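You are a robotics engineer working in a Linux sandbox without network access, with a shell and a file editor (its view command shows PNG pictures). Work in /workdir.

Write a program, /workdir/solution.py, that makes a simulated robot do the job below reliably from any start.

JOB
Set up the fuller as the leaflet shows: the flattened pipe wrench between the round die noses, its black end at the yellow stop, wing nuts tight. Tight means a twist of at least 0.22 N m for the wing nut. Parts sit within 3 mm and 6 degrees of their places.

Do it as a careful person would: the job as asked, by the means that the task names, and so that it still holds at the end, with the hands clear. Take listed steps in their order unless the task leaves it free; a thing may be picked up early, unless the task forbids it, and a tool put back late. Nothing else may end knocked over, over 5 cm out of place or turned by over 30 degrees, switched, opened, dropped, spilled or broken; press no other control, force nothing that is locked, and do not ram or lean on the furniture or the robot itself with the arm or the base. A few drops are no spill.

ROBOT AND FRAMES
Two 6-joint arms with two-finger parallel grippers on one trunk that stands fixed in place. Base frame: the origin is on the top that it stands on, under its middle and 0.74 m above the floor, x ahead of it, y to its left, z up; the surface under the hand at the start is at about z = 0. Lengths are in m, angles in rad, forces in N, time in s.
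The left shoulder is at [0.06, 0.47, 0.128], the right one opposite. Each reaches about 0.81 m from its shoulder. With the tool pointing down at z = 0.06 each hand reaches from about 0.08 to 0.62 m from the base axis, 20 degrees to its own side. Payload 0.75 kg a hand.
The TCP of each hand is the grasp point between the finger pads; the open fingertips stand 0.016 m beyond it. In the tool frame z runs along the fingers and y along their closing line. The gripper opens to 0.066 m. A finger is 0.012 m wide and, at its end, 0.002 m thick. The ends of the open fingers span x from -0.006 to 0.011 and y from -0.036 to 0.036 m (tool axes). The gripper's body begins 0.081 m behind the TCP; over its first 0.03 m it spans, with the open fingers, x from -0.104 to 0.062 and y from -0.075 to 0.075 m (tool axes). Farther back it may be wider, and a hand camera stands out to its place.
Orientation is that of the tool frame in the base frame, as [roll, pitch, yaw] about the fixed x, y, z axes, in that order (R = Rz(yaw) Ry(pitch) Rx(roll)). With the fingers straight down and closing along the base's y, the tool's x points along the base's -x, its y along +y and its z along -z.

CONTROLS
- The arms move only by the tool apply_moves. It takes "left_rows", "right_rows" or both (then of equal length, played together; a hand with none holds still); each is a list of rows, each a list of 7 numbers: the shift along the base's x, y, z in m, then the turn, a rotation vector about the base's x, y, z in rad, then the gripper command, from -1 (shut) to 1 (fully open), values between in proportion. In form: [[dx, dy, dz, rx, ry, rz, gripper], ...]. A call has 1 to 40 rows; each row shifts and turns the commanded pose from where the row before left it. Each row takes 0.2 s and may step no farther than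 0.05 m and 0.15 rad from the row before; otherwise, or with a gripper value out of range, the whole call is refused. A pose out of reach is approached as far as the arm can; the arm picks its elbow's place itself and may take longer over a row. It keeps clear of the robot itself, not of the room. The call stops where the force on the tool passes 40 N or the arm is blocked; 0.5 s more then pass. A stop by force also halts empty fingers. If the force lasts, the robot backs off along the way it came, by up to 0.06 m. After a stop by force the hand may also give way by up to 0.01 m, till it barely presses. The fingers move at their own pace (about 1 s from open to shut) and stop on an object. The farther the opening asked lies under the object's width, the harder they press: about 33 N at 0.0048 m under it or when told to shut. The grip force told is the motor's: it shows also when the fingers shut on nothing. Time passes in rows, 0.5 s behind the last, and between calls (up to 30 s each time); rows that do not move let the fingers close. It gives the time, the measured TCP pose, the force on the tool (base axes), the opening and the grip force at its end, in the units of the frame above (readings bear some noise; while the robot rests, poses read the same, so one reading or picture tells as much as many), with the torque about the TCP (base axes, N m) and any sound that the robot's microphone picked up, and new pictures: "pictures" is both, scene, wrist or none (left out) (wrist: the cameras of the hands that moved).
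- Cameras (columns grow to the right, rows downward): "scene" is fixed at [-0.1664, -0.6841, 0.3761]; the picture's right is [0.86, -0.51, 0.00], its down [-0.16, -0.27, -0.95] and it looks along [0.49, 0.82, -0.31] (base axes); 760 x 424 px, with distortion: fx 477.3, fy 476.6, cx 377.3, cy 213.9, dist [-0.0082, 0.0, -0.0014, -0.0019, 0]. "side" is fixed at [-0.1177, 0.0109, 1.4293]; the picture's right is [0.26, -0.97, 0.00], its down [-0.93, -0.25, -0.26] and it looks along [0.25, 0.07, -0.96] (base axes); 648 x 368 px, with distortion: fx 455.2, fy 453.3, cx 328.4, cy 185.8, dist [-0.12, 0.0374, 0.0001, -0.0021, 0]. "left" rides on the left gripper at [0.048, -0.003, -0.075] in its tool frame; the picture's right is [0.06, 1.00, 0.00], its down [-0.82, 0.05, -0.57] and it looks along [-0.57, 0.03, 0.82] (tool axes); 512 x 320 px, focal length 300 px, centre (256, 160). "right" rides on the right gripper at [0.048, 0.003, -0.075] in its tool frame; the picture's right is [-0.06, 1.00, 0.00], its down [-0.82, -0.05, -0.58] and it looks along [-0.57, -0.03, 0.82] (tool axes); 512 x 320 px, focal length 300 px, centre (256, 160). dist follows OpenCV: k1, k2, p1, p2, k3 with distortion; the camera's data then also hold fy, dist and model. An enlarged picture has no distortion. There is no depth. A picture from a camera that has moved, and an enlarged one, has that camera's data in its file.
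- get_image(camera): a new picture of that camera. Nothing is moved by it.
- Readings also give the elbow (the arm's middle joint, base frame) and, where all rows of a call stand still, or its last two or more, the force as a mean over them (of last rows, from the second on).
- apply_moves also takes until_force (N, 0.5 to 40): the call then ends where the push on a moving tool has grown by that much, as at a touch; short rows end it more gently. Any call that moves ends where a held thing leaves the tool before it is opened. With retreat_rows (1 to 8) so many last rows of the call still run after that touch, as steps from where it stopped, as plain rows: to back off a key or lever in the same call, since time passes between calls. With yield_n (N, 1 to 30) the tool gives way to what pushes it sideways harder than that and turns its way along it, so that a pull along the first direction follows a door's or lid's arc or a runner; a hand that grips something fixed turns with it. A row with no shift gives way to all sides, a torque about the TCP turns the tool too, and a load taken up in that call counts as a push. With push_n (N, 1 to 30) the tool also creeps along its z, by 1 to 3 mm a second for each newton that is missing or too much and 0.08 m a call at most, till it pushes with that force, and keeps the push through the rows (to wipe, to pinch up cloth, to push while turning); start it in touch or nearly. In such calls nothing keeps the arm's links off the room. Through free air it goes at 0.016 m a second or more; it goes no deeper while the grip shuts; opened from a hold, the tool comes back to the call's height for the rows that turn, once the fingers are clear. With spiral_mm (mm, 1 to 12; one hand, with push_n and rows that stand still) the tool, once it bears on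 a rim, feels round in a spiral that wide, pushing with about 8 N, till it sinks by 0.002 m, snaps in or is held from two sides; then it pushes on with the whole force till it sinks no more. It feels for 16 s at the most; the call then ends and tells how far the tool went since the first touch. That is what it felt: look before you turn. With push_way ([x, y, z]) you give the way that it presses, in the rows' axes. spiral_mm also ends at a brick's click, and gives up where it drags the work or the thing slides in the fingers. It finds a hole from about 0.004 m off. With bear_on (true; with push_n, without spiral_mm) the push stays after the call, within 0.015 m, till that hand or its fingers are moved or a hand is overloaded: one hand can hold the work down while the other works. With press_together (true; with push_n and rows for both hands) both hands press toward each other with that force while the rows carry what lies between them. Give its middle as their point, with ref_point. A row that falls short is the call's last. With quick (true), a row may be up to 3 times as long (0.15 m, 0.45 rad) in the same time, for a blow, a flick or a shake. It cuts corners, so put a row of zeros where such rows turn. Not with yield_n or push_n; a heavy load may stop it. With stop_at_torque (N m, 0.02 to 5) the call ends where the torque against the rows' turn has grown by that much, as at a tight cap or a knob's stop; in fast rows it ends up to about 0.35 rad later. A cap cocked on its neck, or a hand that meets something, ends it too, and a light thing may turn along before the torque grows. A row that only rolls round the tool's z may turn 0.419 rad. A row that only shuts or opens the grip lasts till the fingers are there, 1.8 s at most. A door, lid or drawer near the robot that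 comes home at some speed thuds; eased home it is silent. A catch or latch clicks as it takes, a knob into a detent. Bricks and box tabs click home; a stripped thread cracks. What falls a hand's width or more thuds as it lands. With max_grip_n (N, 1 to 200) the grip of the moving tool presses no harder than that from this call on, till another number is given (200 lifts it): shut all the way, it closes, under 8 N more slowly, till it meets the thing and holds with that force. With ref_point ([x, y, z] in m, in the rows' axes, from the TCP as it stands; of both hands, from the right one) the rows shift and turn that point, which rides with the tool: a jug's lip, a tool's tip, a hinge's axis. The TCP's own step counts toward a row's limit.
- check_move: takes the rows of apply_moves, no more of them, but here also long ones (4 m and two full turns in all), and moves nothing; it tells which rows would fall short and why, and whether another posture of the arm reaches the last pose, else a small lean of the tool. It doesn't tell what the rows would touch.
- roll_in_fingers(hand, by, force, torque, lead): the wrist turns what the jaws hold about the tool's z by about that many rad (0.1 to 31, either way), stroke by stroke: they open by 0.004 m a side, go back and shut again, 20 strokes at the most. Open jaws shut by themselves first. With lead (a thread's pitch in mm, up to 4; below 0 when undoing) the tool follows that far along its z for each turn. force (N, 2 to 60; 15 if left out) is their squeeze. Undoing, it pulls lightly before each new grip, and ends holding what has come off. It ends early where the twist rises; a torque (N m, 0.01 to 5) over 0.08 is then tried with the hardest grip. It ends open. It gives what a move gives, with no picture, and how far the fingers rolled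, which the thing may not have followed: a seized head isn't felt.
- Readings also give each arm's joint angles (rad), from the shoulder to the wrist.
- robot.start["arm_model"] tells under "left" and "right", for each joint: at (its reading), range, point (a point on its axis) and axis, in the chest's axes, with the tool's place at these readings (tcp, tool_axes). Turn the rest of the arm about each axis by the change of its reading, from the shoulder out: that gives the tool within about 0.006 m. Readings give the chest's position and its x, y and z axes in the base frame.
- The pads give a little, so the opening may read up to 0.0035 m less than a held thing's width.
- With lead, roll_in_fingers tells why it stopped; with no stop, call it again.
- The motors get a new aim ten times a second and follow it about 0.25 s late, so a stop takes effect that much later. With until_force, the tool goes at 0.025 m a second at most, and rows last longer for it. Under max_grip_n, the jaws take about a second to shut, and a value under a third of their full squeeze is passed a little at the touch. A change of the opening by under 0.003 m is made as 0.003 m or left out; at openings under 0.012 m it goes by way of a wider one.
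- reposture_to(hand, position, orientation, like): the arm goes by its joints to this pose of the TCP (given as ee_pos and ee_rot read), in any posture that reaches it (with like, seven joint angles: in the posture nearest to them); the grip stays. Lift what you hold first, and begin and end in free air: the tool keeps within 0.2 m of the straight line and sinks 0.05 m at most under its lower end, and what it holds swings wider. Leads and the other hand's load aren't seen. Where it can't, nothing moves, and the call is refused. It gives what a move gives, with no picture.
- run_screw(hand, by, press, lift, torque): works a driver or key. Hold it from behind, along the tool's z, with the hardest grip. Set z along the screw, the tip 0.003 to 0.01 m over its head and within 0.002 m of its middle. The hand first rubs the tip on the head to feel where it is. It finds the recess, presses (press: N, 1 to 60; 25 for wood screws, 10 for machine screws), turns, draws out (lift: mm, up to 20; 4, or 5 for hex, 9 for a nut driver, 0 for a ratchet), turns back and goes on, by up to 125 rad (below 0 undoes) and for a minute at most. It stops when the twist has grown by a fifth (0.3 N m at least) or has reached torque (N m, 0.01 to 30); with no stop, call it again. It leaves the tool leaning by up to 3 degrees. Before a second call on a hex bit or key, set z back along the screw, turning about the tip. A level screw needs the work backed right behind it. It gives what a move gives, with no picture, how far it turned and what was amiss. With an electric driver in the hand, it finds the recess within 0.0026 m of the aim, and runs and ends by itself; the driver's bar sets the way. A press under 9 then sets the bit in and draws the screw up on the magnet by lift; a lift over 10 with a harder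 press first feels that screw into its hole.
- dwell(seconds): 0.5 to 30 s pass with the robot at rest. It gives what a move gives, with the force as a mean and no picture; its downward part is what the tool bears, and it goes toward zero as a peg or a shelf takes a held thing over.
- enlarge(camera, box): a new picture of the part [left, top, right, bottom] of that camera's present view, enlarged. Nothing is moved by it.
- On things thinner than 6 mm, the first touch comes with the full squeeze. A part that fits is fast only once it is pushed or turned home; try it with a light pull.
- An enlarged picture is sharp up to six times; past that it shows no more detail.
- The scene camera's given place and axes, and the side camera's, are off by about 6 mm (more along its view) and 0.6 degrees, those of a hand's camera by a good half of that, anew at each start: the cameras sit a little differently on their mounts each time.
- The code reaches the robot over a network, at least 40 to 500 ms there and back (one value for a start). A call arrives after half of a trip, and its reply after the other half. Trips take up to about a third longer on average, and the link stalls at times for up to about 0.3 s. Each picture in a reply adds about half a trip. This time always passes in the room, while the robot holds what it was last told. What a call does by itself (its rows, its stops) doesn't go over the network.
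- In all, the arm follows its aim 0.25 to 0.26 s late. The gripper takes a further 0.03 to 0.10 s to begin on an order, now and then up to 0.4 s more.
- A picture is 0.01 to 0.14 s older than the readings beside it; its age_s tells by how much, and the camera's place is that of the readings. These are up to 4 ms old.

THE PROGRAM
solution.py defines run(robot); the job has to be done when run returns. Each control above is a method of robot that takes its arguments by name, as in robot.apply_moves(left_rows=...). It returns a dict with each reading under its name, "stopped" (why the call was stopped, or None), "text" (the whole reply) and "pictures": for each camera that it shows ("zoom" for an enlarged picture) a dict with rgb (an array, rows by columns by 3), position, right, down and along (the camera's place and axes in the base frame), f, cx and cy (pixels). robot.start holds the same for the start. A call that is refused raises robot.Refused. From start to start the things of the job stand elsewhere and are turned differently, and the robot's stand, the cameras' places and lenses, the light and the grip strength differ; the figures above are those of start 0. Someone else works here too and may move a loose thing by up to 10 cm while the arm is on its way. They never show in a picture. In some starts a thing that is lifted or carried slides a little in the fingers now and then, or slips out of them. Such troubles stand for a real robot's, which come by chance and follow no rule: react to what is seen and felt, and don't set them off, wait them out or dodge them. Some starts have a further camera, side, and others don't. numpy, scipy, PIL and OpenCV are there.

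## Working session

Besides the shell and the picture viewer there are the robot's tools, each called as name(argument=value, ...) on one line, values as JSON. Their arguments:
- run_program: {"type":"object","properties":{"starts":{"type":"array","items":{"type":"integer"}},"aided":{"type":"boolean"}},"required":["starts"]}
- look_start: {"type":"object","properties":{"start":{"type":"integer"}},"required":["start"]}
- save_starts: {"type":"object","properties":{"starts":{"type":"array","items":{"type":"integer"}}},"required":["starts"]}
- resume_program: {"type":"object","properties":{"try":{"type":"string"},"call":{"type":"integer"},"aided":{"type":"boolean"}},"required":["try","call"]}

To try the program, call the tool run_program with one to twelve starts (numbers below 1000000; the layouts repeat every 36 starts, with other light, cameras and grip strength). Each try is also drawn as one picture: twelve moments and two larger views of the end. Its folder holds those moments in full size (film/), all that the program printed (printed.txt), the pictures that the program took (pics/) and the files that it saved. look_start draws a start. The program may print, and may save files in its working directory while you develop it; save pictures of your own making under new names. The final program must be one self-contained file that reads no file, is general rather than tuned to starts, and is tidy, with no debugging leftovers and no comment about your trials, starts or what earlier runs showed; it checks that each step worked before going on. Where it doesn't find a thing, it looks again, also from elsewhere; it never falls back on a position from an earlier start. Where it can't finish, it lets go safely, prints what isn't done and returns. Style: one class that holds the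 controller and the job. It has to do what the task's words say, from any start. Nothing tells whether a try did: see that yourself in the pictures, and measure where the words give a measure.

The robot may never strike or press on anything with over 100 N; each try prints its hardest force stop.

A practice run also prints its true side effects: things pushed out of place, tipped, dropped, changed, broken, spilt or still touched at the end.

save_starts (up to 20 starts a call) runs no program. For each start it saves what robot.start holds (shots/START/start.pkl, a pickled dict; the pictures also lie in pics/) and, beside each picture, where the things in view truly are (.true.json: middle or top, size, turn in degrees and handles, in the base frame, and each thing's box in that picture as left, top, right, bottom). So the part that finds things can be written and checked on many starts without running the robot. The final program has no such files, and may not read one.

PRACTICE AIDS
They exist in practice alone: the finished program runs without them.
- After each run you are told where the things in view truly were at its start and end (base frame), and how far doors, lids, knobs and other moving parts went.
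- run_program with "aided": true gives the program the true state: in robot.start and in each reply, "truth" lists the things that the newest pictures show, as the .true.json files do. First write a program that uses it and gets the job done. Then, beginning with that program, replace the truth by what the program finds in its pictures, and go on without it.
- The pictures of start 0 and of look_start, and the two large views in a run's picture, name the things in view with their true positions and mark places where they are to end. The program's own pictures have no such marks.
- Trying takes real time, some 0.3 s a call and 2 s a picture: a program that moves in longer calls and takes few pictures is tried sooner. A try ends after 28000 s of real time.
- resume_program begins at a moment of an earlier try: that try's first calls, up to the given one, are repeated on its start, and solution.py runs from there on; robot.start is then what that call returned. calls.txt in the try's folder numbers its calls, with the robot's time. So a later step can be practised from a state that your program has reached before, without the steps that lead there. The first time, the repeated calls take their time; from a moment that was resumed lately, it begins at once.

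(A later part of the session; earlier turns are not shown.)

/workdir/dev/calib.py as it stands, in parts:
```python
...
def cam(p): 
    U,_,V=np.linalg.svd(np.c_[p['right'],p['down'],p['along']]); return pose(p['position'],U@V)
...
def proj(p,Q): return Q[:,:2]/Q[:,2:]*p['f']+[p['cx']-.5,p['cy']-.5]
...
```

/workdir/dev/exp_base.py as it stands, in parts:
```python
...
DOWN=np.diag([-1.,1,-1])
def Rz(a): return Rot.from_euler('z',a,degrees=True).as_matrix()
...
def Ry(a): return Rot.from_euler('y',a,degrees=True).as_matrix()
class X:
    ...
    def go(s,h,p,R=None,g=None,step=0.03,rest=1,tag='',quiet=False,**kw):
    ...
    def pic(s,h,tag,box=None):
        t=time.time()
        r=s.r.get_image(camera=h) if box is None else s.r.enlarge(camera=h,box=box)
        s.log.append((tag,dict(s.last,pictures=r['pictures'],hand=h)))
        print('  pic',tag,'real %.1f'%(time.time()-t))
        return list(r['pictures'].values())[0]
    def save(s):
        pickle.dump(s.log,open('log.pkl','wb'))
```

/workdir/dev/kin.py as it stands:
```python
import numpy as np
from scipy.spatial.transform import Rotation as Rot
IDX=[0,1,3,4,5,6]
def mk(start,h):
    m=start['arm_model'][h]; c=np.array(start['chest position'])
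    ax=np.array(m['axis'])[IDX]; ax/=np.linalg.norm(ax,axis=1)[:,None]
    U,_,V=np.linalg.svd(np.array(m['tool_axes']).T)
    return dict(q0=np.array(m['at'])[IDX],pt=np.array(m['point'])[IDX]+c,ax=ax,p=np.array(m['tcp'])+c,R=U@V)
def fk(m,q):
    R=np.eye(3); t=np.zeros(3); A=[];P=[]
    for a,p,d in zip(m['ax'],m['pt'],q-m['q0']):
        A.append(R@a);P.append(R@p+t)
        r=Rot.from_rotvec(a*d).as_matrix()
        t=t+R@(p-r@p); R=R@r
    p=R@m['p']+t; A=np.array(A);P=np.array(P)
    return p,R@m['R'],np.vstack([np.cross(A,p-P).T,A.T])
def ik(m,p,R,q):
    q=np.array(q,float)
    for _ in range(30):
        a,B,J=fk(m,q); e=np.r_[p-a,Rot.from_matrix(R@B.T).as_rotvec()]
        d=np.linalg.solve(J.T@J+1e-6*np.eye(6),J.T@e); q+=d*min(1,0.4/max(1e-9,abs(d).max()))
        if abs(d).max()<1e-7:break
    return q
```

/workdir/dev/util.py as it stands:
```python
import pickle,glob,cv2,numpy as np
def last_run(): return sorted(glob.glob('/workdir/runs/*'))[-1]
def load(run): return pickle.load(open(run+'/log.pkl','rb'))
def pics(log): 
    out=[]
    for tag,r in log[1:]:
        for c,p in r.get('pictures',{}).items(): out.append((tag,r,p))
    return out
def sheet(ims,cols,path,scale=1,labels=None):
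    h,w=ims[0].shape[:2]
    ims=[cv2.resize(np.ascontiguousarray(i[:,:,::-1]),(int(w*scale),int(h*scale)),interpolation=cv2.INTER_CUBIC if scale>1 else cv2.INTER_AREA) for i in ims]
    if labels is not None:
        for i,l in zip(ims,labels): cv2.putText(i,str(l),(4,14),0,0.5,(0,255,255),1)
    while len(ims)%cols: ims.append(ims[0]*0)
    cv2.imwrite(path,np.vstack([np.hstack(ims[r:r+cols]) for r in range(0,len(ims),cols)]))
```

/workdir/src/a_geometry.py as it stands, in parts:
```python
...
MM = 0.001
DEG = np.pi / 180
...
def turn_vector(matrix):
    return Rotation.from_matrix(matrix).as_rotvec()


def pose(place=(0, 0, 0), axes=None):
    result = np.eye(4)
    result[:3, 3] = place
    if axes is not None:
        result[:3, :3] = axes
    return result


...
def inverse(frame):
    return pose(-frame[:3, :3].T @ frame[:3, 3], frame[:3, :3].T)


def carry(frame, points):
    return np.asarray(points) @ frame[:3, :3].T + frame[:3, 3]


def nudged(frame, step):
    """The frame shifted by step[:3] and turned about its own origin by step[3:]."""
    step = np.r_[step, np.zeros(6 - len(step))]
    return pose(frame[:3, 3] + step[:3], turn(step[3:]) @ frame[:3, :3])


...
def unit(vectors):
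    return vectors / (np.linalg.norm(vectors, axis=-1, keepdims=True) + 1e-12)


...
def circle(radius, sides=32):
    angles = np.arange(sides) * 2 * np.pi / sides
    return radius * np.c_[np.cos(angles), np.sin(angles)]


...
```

View /workdir/start0/pics/000_scene.png

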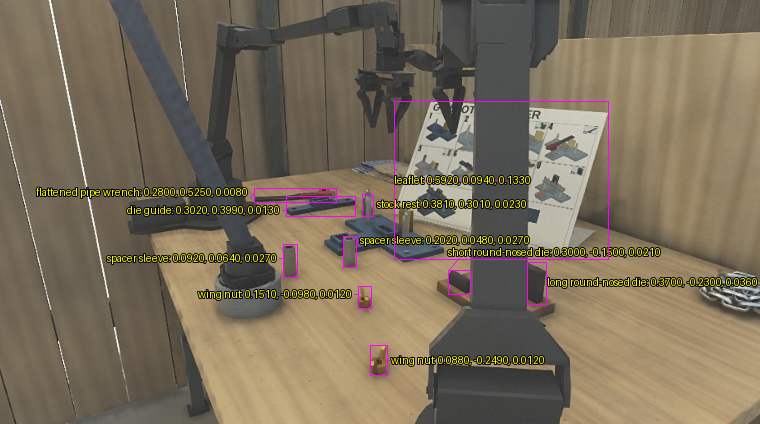

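```bash
cd /workdir; cat > /tmp/v1.py <<'E'
import sys; sys.path.insert(0,'/workdir/dev')
from util import *
L=load('/workdir/runs/007_start25'); P=[x for x in pics(L) if x[0]=='base']
sheet([p['rgb'] for _,_,p in P[:12]],3,'/tmp/a.png',1)
E
python3 /tmp/v1.py
```

```text
(no output)
```

View /tmp/a.png

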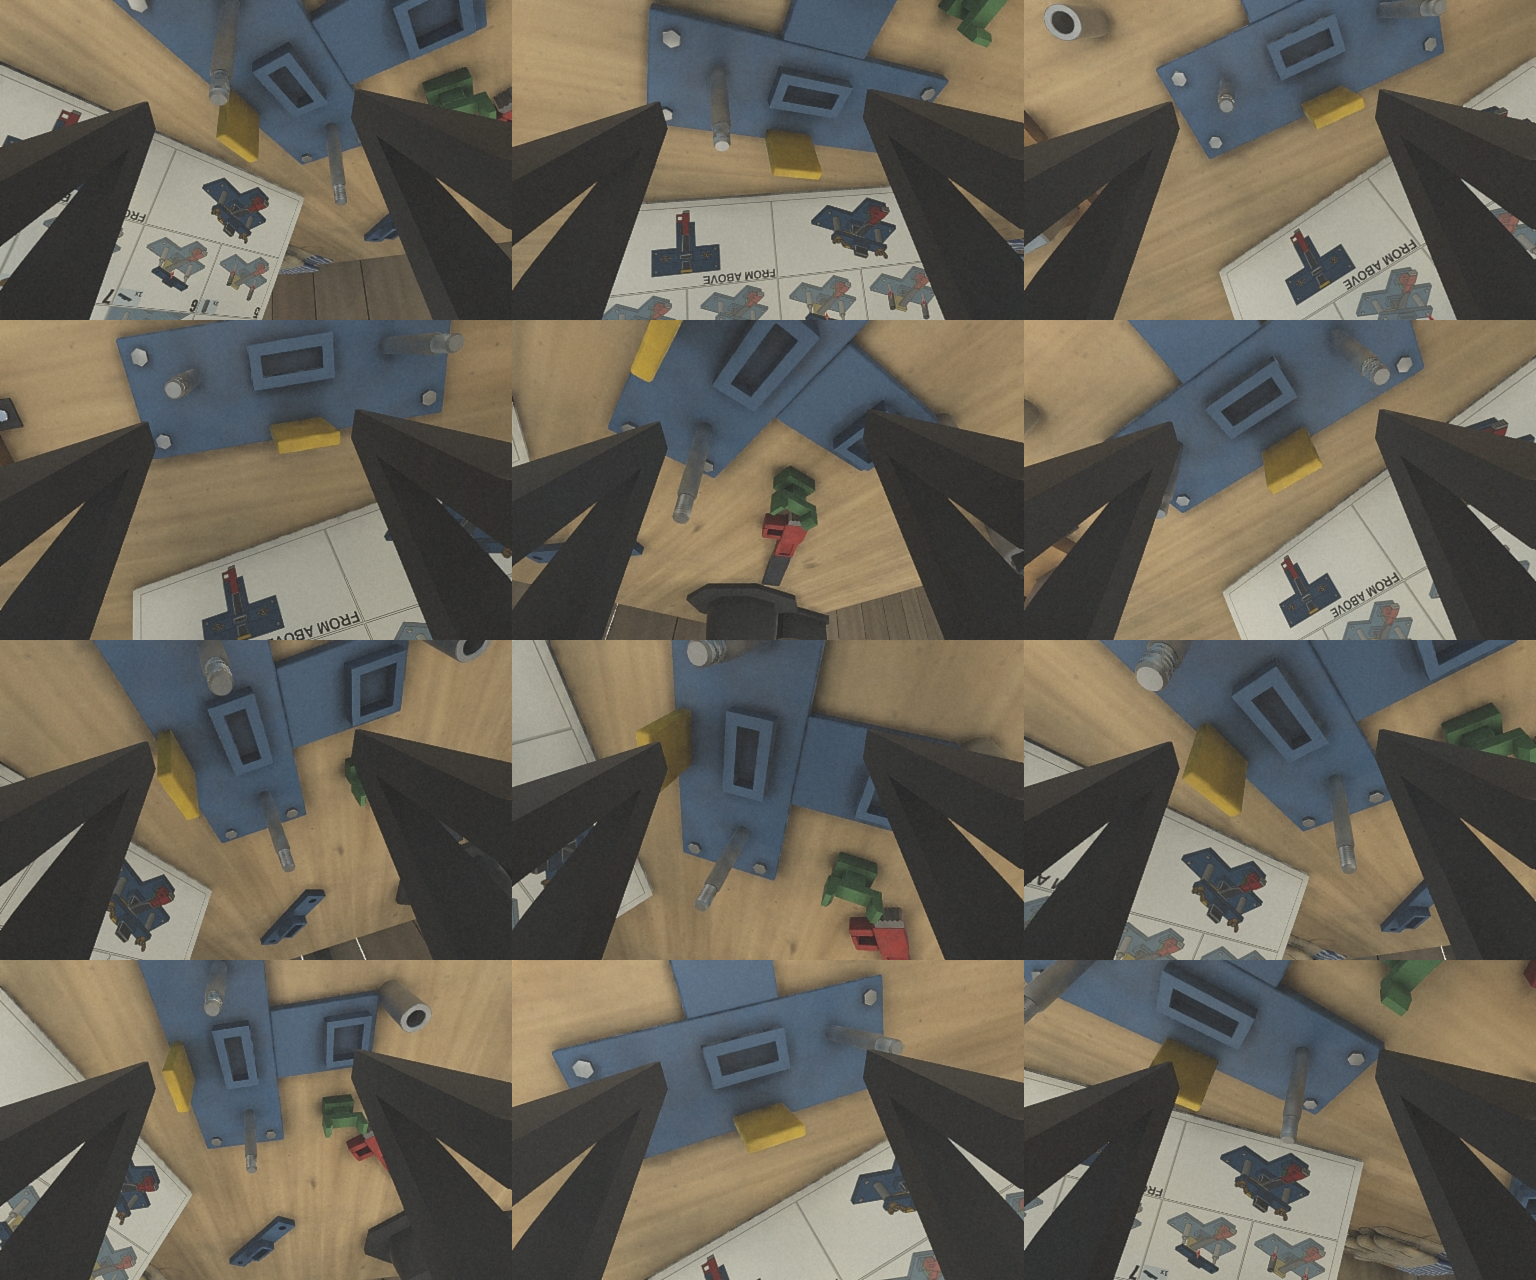

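```bash
cd /workdir; cat > /tmp/v1.py <<'E'
import sys; sys.path.insert(0,'/workdir/dev')
from util import *
L=load('/workdir/runs/007_start25'); P=[x for x in pics(L) if x[0]=='finger' and x[1]['hand']=='right']
print([r['right_width'] for _,r,_ in P])
g=lambda im:(255*(im/255.)**0.55).astype(np.uint8)
sheet([g(P[i][2]['rgb']) for i in (0,2,4,6)],2,'/tmp/a.png',2)
p=P[0][2]; print({k:v for k,v in p.items() if k!='rgb'})
print(P[0][1]['text'])
E
python3 /tmp/v1.py
```

```text
[0.066, 0.0499, 0.04, 0.0301, 0.0211, 0.013, 0.0, 0.066]
{'position': array([ 0.4003, -0.4428,  0.2838]), 'right': array([ 0.0416,  0.9989, -0.0192]), 'down': array([ 0.9646, -0.0352,  0.2614]), 'along': array([ 0.2604, -0.0294, -0.965 ]), 'f': 300.3, 'cx': 256.0, 'cy': 160.0, 'age_s': 0.041}
t: 65.4
left_ee_pos: [0.3949, 0.4695, 0.2426]
left_ee_rot: [3.141, -0.021, 3.141]
left_ft_force: [0.1, 0.1, -0.7]
left_mean force: [-0.29, -0.22, 0.09]
left_moment: [0.02, -0.01, 0.06]
left_width: 0.066
left_grip_force: 0.0
left_joint angles: [0.002, -0.066, 0.0, 1.6, 0.0, 1.63, 0.0]
left_elbow: [0.099, 0.4701, 0.431]
right_ee_pos: [0.4201, -0.4449, 0.1978]
right_ee_rot: [3.14, -0.347, -3.126]
right_ft_force: [-7.7, -0.7, -3.6]
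right_mean force: [-8.2, 0.02, -2.85]
right_moment: [-0.02, -0.12, 0.06]
right_width: 0.066
right_grip_force: 0.0
right_joint angles: [0.059, 0.243, 0.0, 1.393, 0.017, 1.854, 0.047]
right_elbow: [0.189, -0.4619, 0.405]
right joints allow a turn about the tool's z of: [2.967, -2.967]
chest position: [0.0001, -0.0001, 0.128]
chest axes: [[1.0, 0.0, 0.0], [0.0, 1.0, 0.0], [0.0, 0.0, 1.0]]
```

View /tmp/a.png

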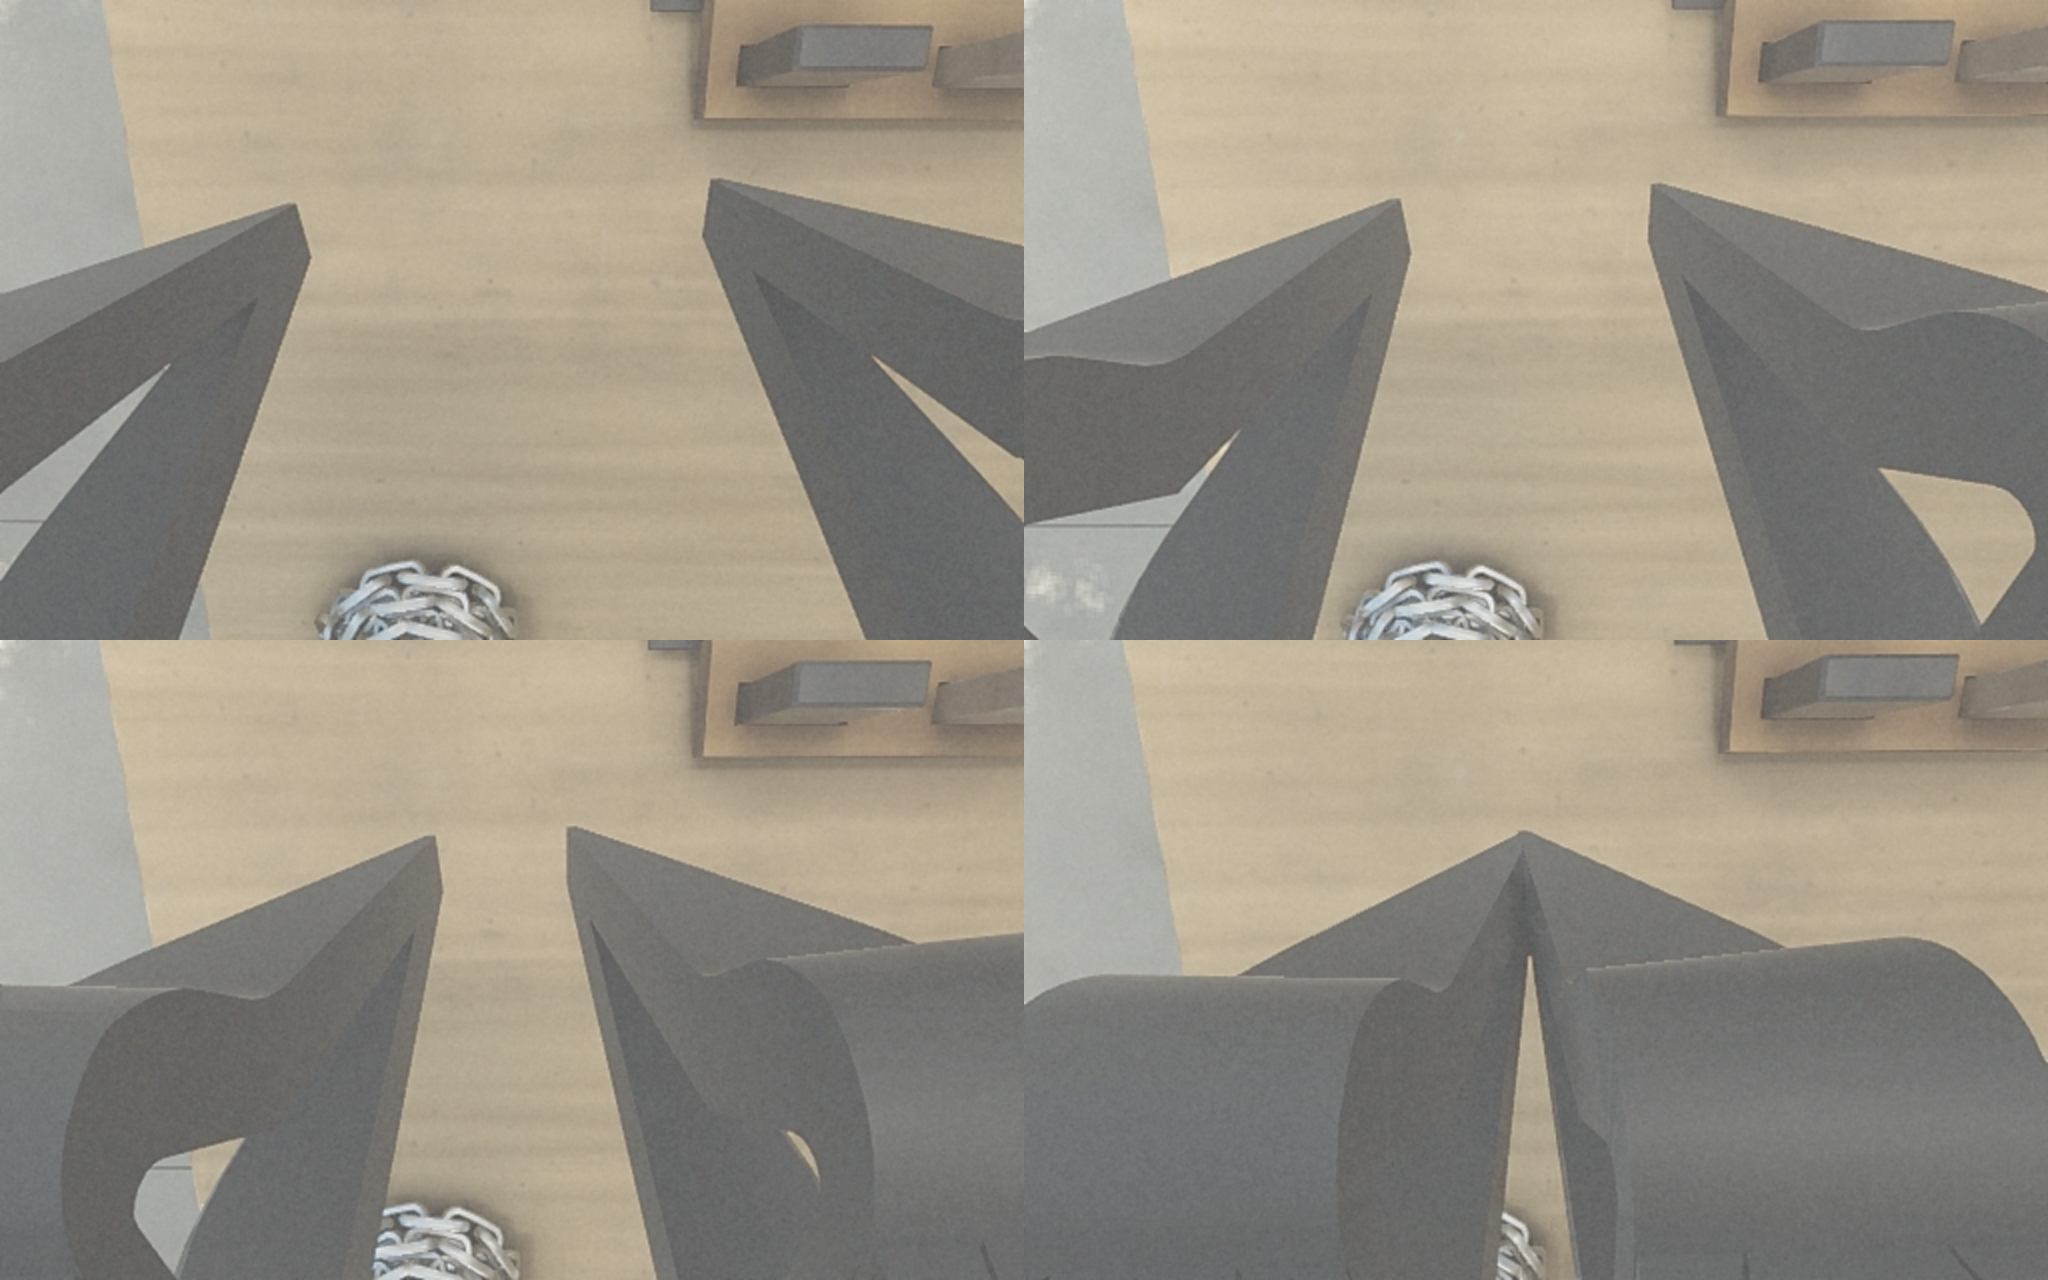

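```bash
cd /workdir; cat > dev/fing.py <<'E'
exec(open('/workdir/dev/calib.py').read())
from scipy.optimize import least_squares
def tool(r,h): return pose(r[h+'_ee_pos'],Rotation.from_euler('xyz',r[h+'_ee_rot']).as_matrix())
D=[]
for s in (25,26,31):
    L=load(f'/workdir/runs/007_start{s}')
    for tag,r,p in pics(L):
        if tag=='finger':
            h=r['hand']; D.append(Record(key=(s,h),p=p,w=r[h+'_width'],C=inverse(tool(r,h))@cam(p),im=cv2.GaussianBlur(p['rgb'].astype(np.float32).mean(2),(0,0),0.7)))
keys=sorted({d.key for d in D}); C0={k:[d.C for d in D if d.key==k][0] for k in keys}
for k in keys: print(k,C0[k][:3,3].round(4),turn_vector(C0[k][:3,:3]).round(4))
g0=np.array([11,-1,0,1.5, 24,22, -18,4, 16.])
def lines(g,w,side):
    xa,xb,y0,ta,xo,yo,xi,yi,zt=g
    Ls=np.array([[[xa,y0+ta,zt],[xo,yo,-30]],[[xb,y0,zt],[xa,y0,zt]],[[xi,yi,-30],[xb,y0,zt]]])*MM
    Ls[...,1]=(Ls[...,1]+w/2)*side
    return Ls
def samples(g,d,C):
    out=[]
    for side in(1,-1):
        for k,(a,b) in enumerate(lines(g,d.w,side)):
            t={0:np.linspace(0.05,0.6 if d.w<0.045 else 0.9,14),1:np.linspace(.2,.8,5),2:np.linspace(0.05,0.95,14)}[k]
            P=a+t[:,None]*(b-a); uv=proj(d.p,carry(inverse(C),P)); tt=unit(uv[-1]-uv[0]); n=np.array([tt[1],-tt[0]])*side
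            out.append(np.c_[uv,np.tile(n,(len(uv),1))])
    return np.vstack(out)
x=np.r_[g0,np.zeros(6*len(keys))]
def cams(x): return {k:nudged(C0[k],x[9+6*i:15+6*i]*np.r_[[MM]*3,[DEG]*3]) for i,k in enumerate(keys)}
U=[d for d in D if d.w>0.012]
for L in(40,40,30,20,12,8,4,3,2):
    C=cams(x); M=[]
    for d in U:
        S=samples(x[:9],d,C[d.key]); s=np.arange(-L,L+.01,.25); G=(S[:,None,:2]+s[None,:,None]*S[:,None,2:]).astype(np.float32)
        pr=cv2.remap(d.im,G[...,0],G[...,1],cv2.INTER_CUBIC,borderMode=cv2.BORDER_REPLICATE); gr=pr[:,4:]-pr[:,:-4]; j=gr.argmax(1)
        q=S[:,:2]+s[2:-2][j][:,None]*S[:,2:]; w=(gr.max(1)>8)&(q>2).all(1)&(q<[510,318]).all(1)
        M.append((q,w))
    def res(x):
        C=cams(x); r=[(x[9:].reshape(-1,6)/[3,3,3,.3,.3,.3]).ravel()*.5,[(x[8]-16)*50]]
        for d,(q,w) in zip(U,M):
            S=samples(x[:9],d,C[d.key]); r.append(((q-S[:,:2])*S[:,2:]).sum(1)*w)
        return np.concatenate(r)
    o=least_squares(res,x,loss='cauchy',f_scale=L/5,max_nfev=8); x=o.x; print(L,np.median(abs(o.fun[o.fun!=0])).round(2),x[:9].round(2))
print(x[9:].reshape(-1,6).round(2))
C=cams(x); ims=[]
for d in U[:6]:
    im=cv2.resize((255*(d.p['rgb']/255.)**0.55).astype(np.uint8),None,fx=1,fy=1)
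    for u in samples(x[:9],d,C[d.key])[:,:2]: cv2.circle(im,(int(u[0]*16),int(u[1]*16)),16,(255,0,255),-1,cv2.LINE_AA,4)
    ims.append(im)
sheet(ims,3,'/tmp/a.png',1.2)
pickle.dump((x,C),open('/workdir/dev/fing.pkl','wb'))
E
time python3 dev/fing.py
```

```text
(25, 'left') [ 0.0473 -0.003  -0.0746] [-0.4894 -0.4599  1.4596]
(25, 'right') [ 0.0478  0.0025 -0.0741] [-0.4675 -0.4969  1.5752]
(26, 'left') [ 0.0472 -0.0032 -0.0748] [-0.4908 -0.4612  1.4585]
(26, 'right') [ 0.0483  0.0026 -0.074 ] [-0.4702 -0.4986  1.574 ]
(31, 'left') [ 0.0486 -0.0031 -0.0741] [-0.491  -0.4612  1.4577]
(31, 'right') [ 0.0475  0.0033 -0.074 ] [-0.4689 -0.4957  1.5733]
40 0.64 [ 10.42   0.15   0.3    1.53  19.37  20.98 -16.91   4.83  16.4 ]
40 0.18 [ 10.29   0.33  -0.03   1.43  19.5   21.11 -16.57   4.58  15.84]
30 0.18 [ 10.36   0.38  -0.05   1.58  19.53  21.26 -16.5    4.56  16.  ]
20 0.16 [  9.53  -0.36  -0.09   1.81  18.85  21.75 -17.2    4.6   16.  ]
12 0.13 [  9.46  -0.38  -0.09   1.96  18.78  21.86 -17.19   4.61  16.  ]
8 0.06 [  9.48  -0.37  -0.09   1.96  18.79  21.84 -17.14   4.6   16.  ]
4 0.07 [  9.51  -0.35  -0.09   1.95  18.79  21.93 -17.13   4.6   16.  ]
3 0.07 [  9.53  -0.32  -0.09   1.96  18.8   21.98 -17.08   4.6   16.  ]
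2 0.03 [  9.64  -0.19  -0.09   1.98  18.91  21.99 -16.97   4.6   16.  ]
[[-0.95 -1.92  2.97 -0.06 -0.18  0.06]
 [-0.26  1.6   0.37  0.   -0.02  0.01]
 [ 1.96  0.75  1.45 -0.23  0.02 -0.03]
 [-1.62  4.28  2.64  0.25 -0.07  0.08]
 [-0.19  1.11  3.32 -0.28  0.13  0.02]
 [ 2.23 -2.91  3.36 -0.14  0.12  0.24]]
real	0m21.736s
user	0m24.667s
sys	0m0.206s
```

View /tmp/a.png

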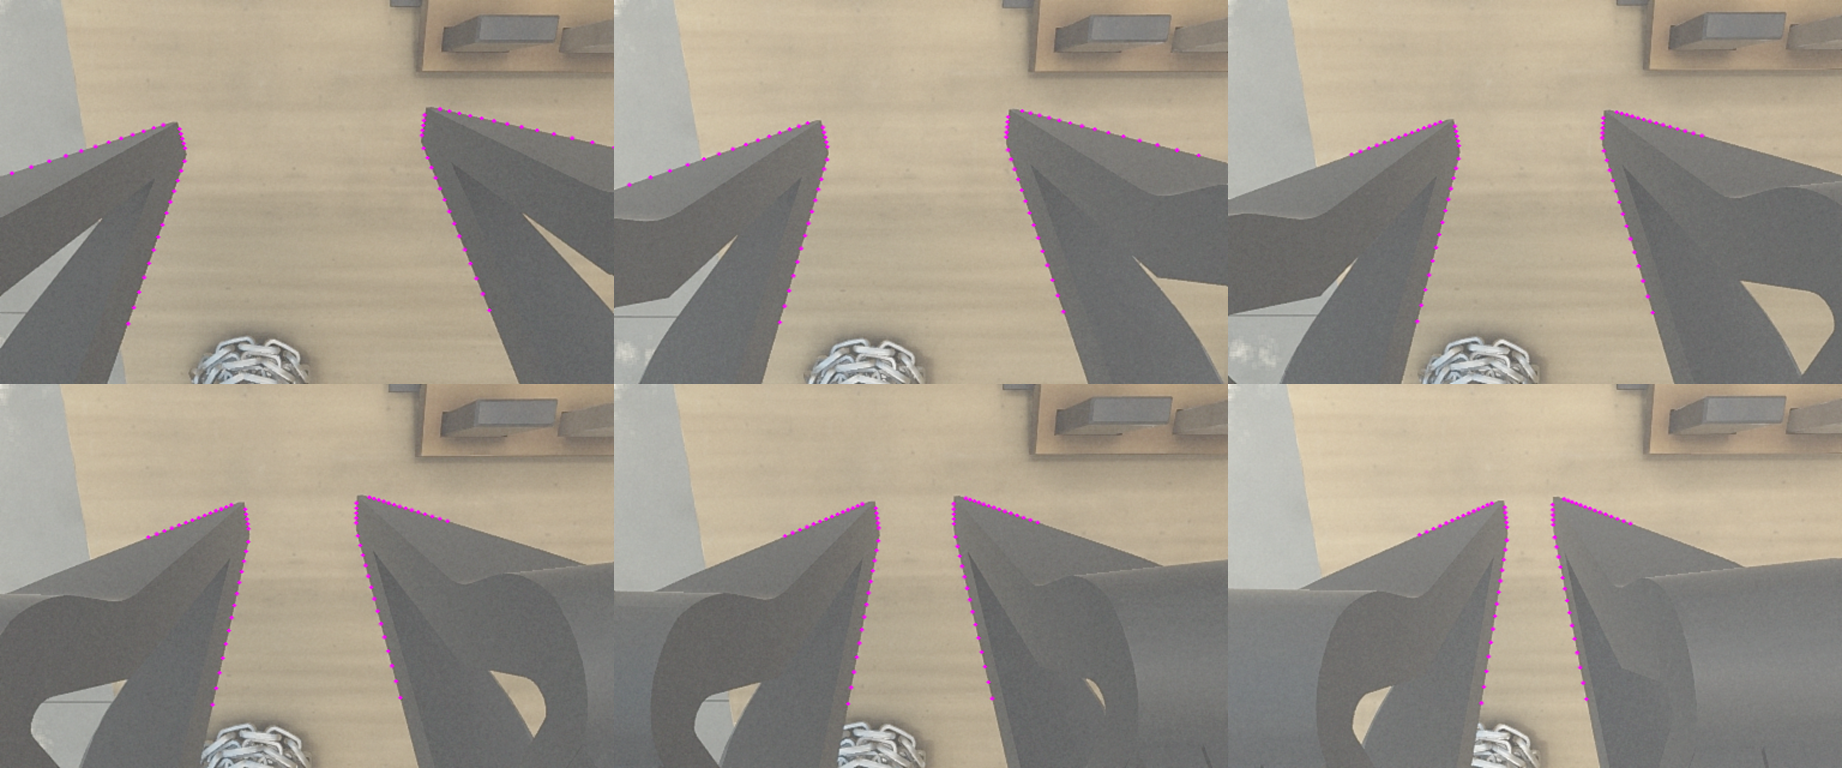

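```bash
cd /workdir; cat > /tmp/v1.py <<'E'
import sys; sys.path.insert(0,'/workdir/dev')
from util import *
ims=[];lab=[]
for s in range(36):
    st=pickle.load(open(f'/workdir/shots/{s}/start.pkl','rb'))
    h='right' if s%2 else 'left'
    ims.append(st['pictures'][h]['rgb']); lab.append(s)
sheet(ims,6,'/tmp/a.png',0.6,lab)
E
python3 /tmp/v1.py
```

```text
(no output)
```

View /tmp/a.png

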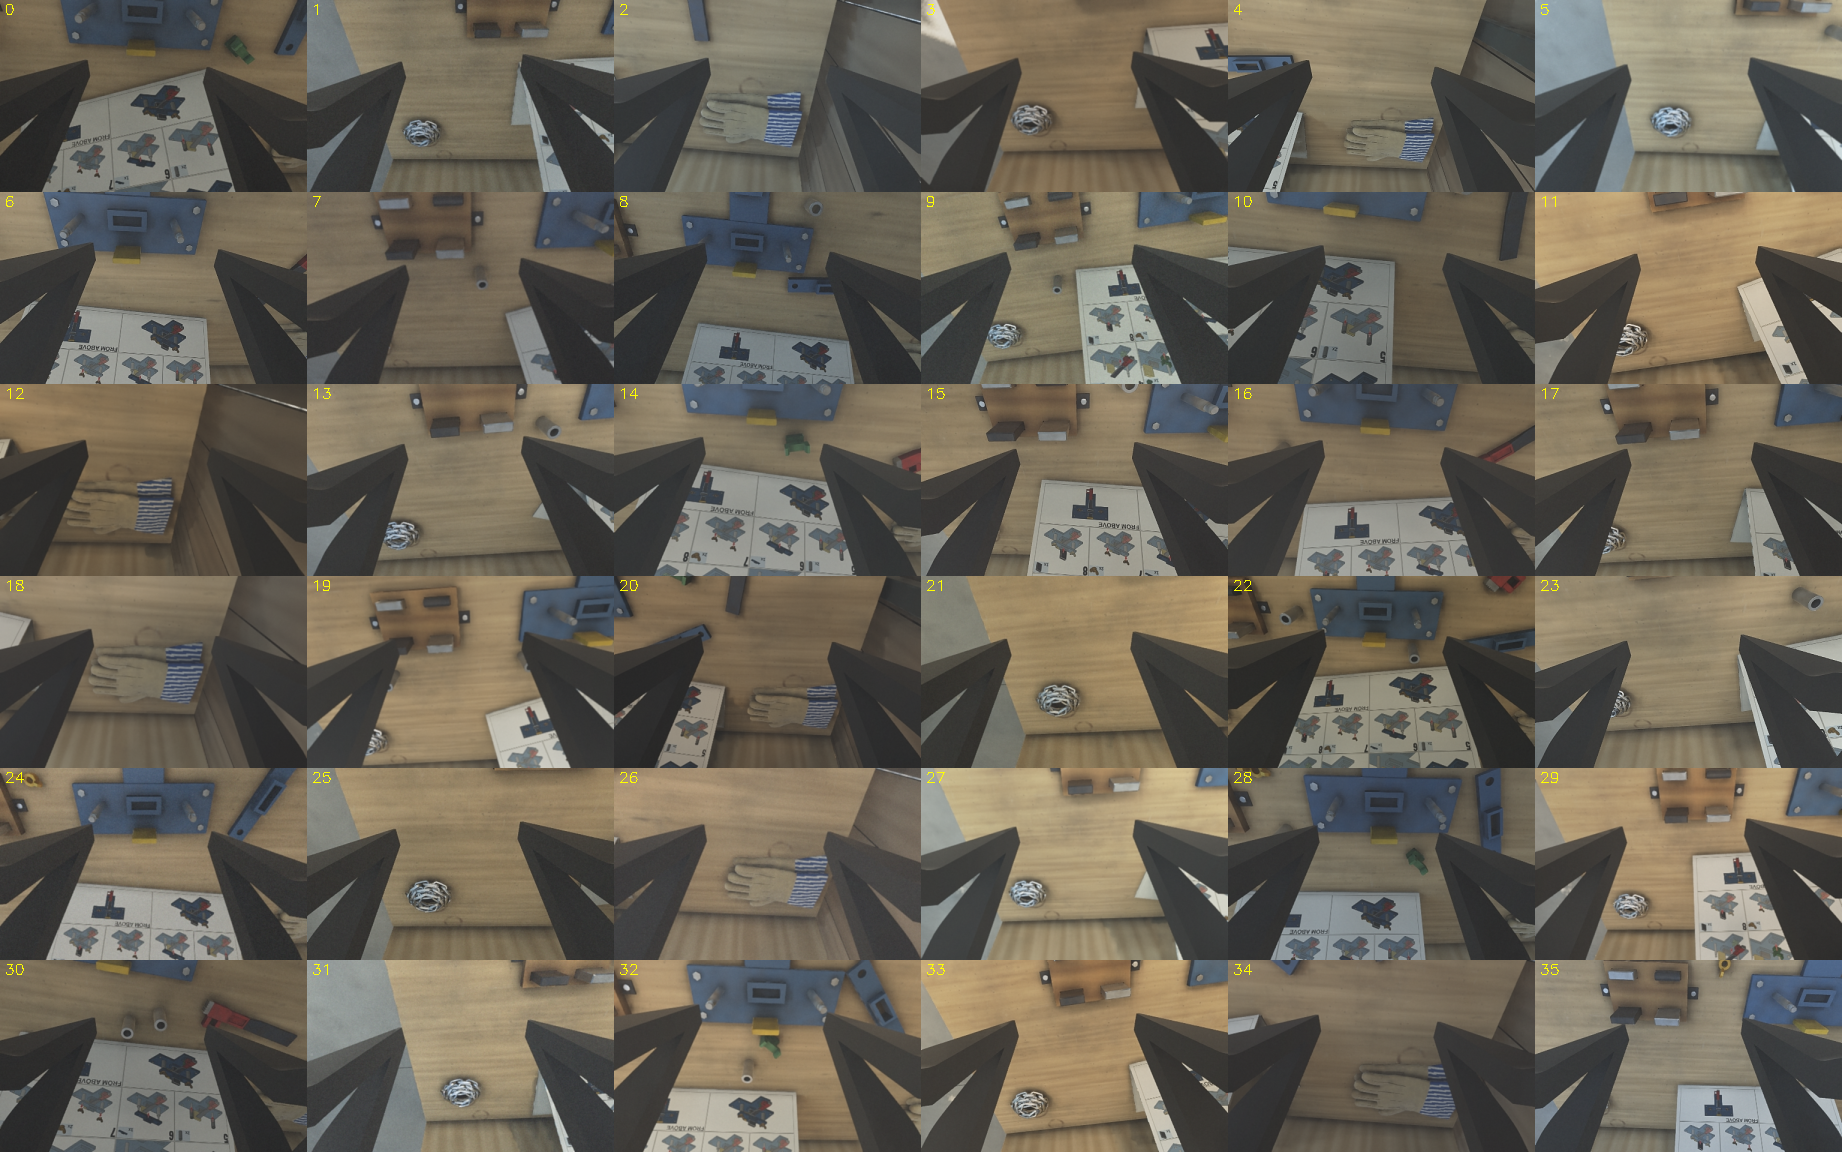

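```bash
cd /workdir; cat > dev/e5.py <<'E'
def run(robot):
    x=X(robot); rng=np.random.default_rng(1); log=x.log
    def ok(h,p,R):
        p0,R0=x.cmd[h]; w=Rot.from_matrix(R@R0.T).as_rotvec()
        return 'every row' in robot.check_move(**{h+'_rows':[[float(v) for v in [*(p-p0),*w,1]]]})['text']
    def both(T,tag):
        rows={}; n=1
        for h,(p,R) in T.items():
            p0,R0=x.cmd[h]; w=Rot.from_matrix(R@R0.T).as_rotvec(); rows[h]=np.r_[p-p0,w]; n=int(max(n,np.ceil(np.linalg.norm(p-p0)/0.045),np.ceil(np.linalg.norm(w)/0.14))); x.cmd[h]=(p,R)
        x.last=robot.apply_moves(pictures='wrist' if tag else 'none',**{h+'_rows':[[float(v) for v in r/n]+[1]]*n+[[0]*6+[1]] for h,r in rows.items()})
        bad=[k for k in x.last if 'reach' in k]
        if bad: print(tag,bad)
        log.append((tag,x.last))
    def fan(phi,r,z,tilt):
        return {h:(np.array([0.06,0.47*s,z])+Rz(-s*phi)@[r,0,0],Rz(-s*phi)@Ry(tilt)@DOWN) for h,s in(('left',1),('right',-1))}
    for a in[(50,.33,.3,0),(75,.3,.3,0),(100,.28,.3,0),(110,.22,.28,18),(80,.22,.28,18),(50,.22,.28,18),(20,.22,.28,18),(-5,.24,.28,15),(20,.33,.3,0)]:
        both(fan(*a),'survey')
    both(fan(0,.25,.25,0),'')
    T=robot.start['truth']; d=np.array([t for t in T if t['name'].startswith('short round')][0]['centre']) if any(t['name'].startswith('short round') for t in T) else None
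    for h,s in(('left',1),('right',-1)):
        for t in T:
            c=np.array(t['centre']); nm=t['name']
            if nm in('leaflet',) or (c[1]>0)!=(s>0) or not any(k in nm for k in('die','nut','sleeve','rest','wrench')): continue
            rad=np.degrees(np.arctan2(c[1]-0.47*s,c[0]-0.06)); y0=t['yaw']
            ys=[y0+k for k in(-360,-180,0,180,360)]+[rad,rad+60,rad-60]; ys=[y for y in ys if abs(y-rad)<120]
            for y in ys:
                R=Rz(y)@DOWN; A=np.r_[c[:2],0.16]+R@[0.05,0,0]; B=np.r_[c[:2],0.115]
                if ok(h,A,R) and ok(h,B,R):
                    x.go(h,x.cmd[h][0]*[1,1,0]+[0,0,0.18],quiet=True,rest=0,step=0.045)
                    x.go(h,A,R,tag='A '+nm,quiet=True,step=0.045,pictures='wrist'); x.go(h,B,R,tag='B '+nm,quiet=True,pictures='wrist')
                    if 'wrench' in nm or 'nut' in nm: x.pic(h,'Z '+nm,[96,0,416,200])
                    break
        x.go(h,x.cmd[h][0]*[1,1,0]+[0,0,0.2],quiet=True,rest=0)
        x.go(h,[0.3,0.4*s,0.25],DOWN,quiet=True,step=0.045)
    x.save()
E
cat dev/exp_base.py dev/kin.py dev/e5.py | sed "s/        print('  pic'.*//" > solution.py
```

```text
(no output)
```

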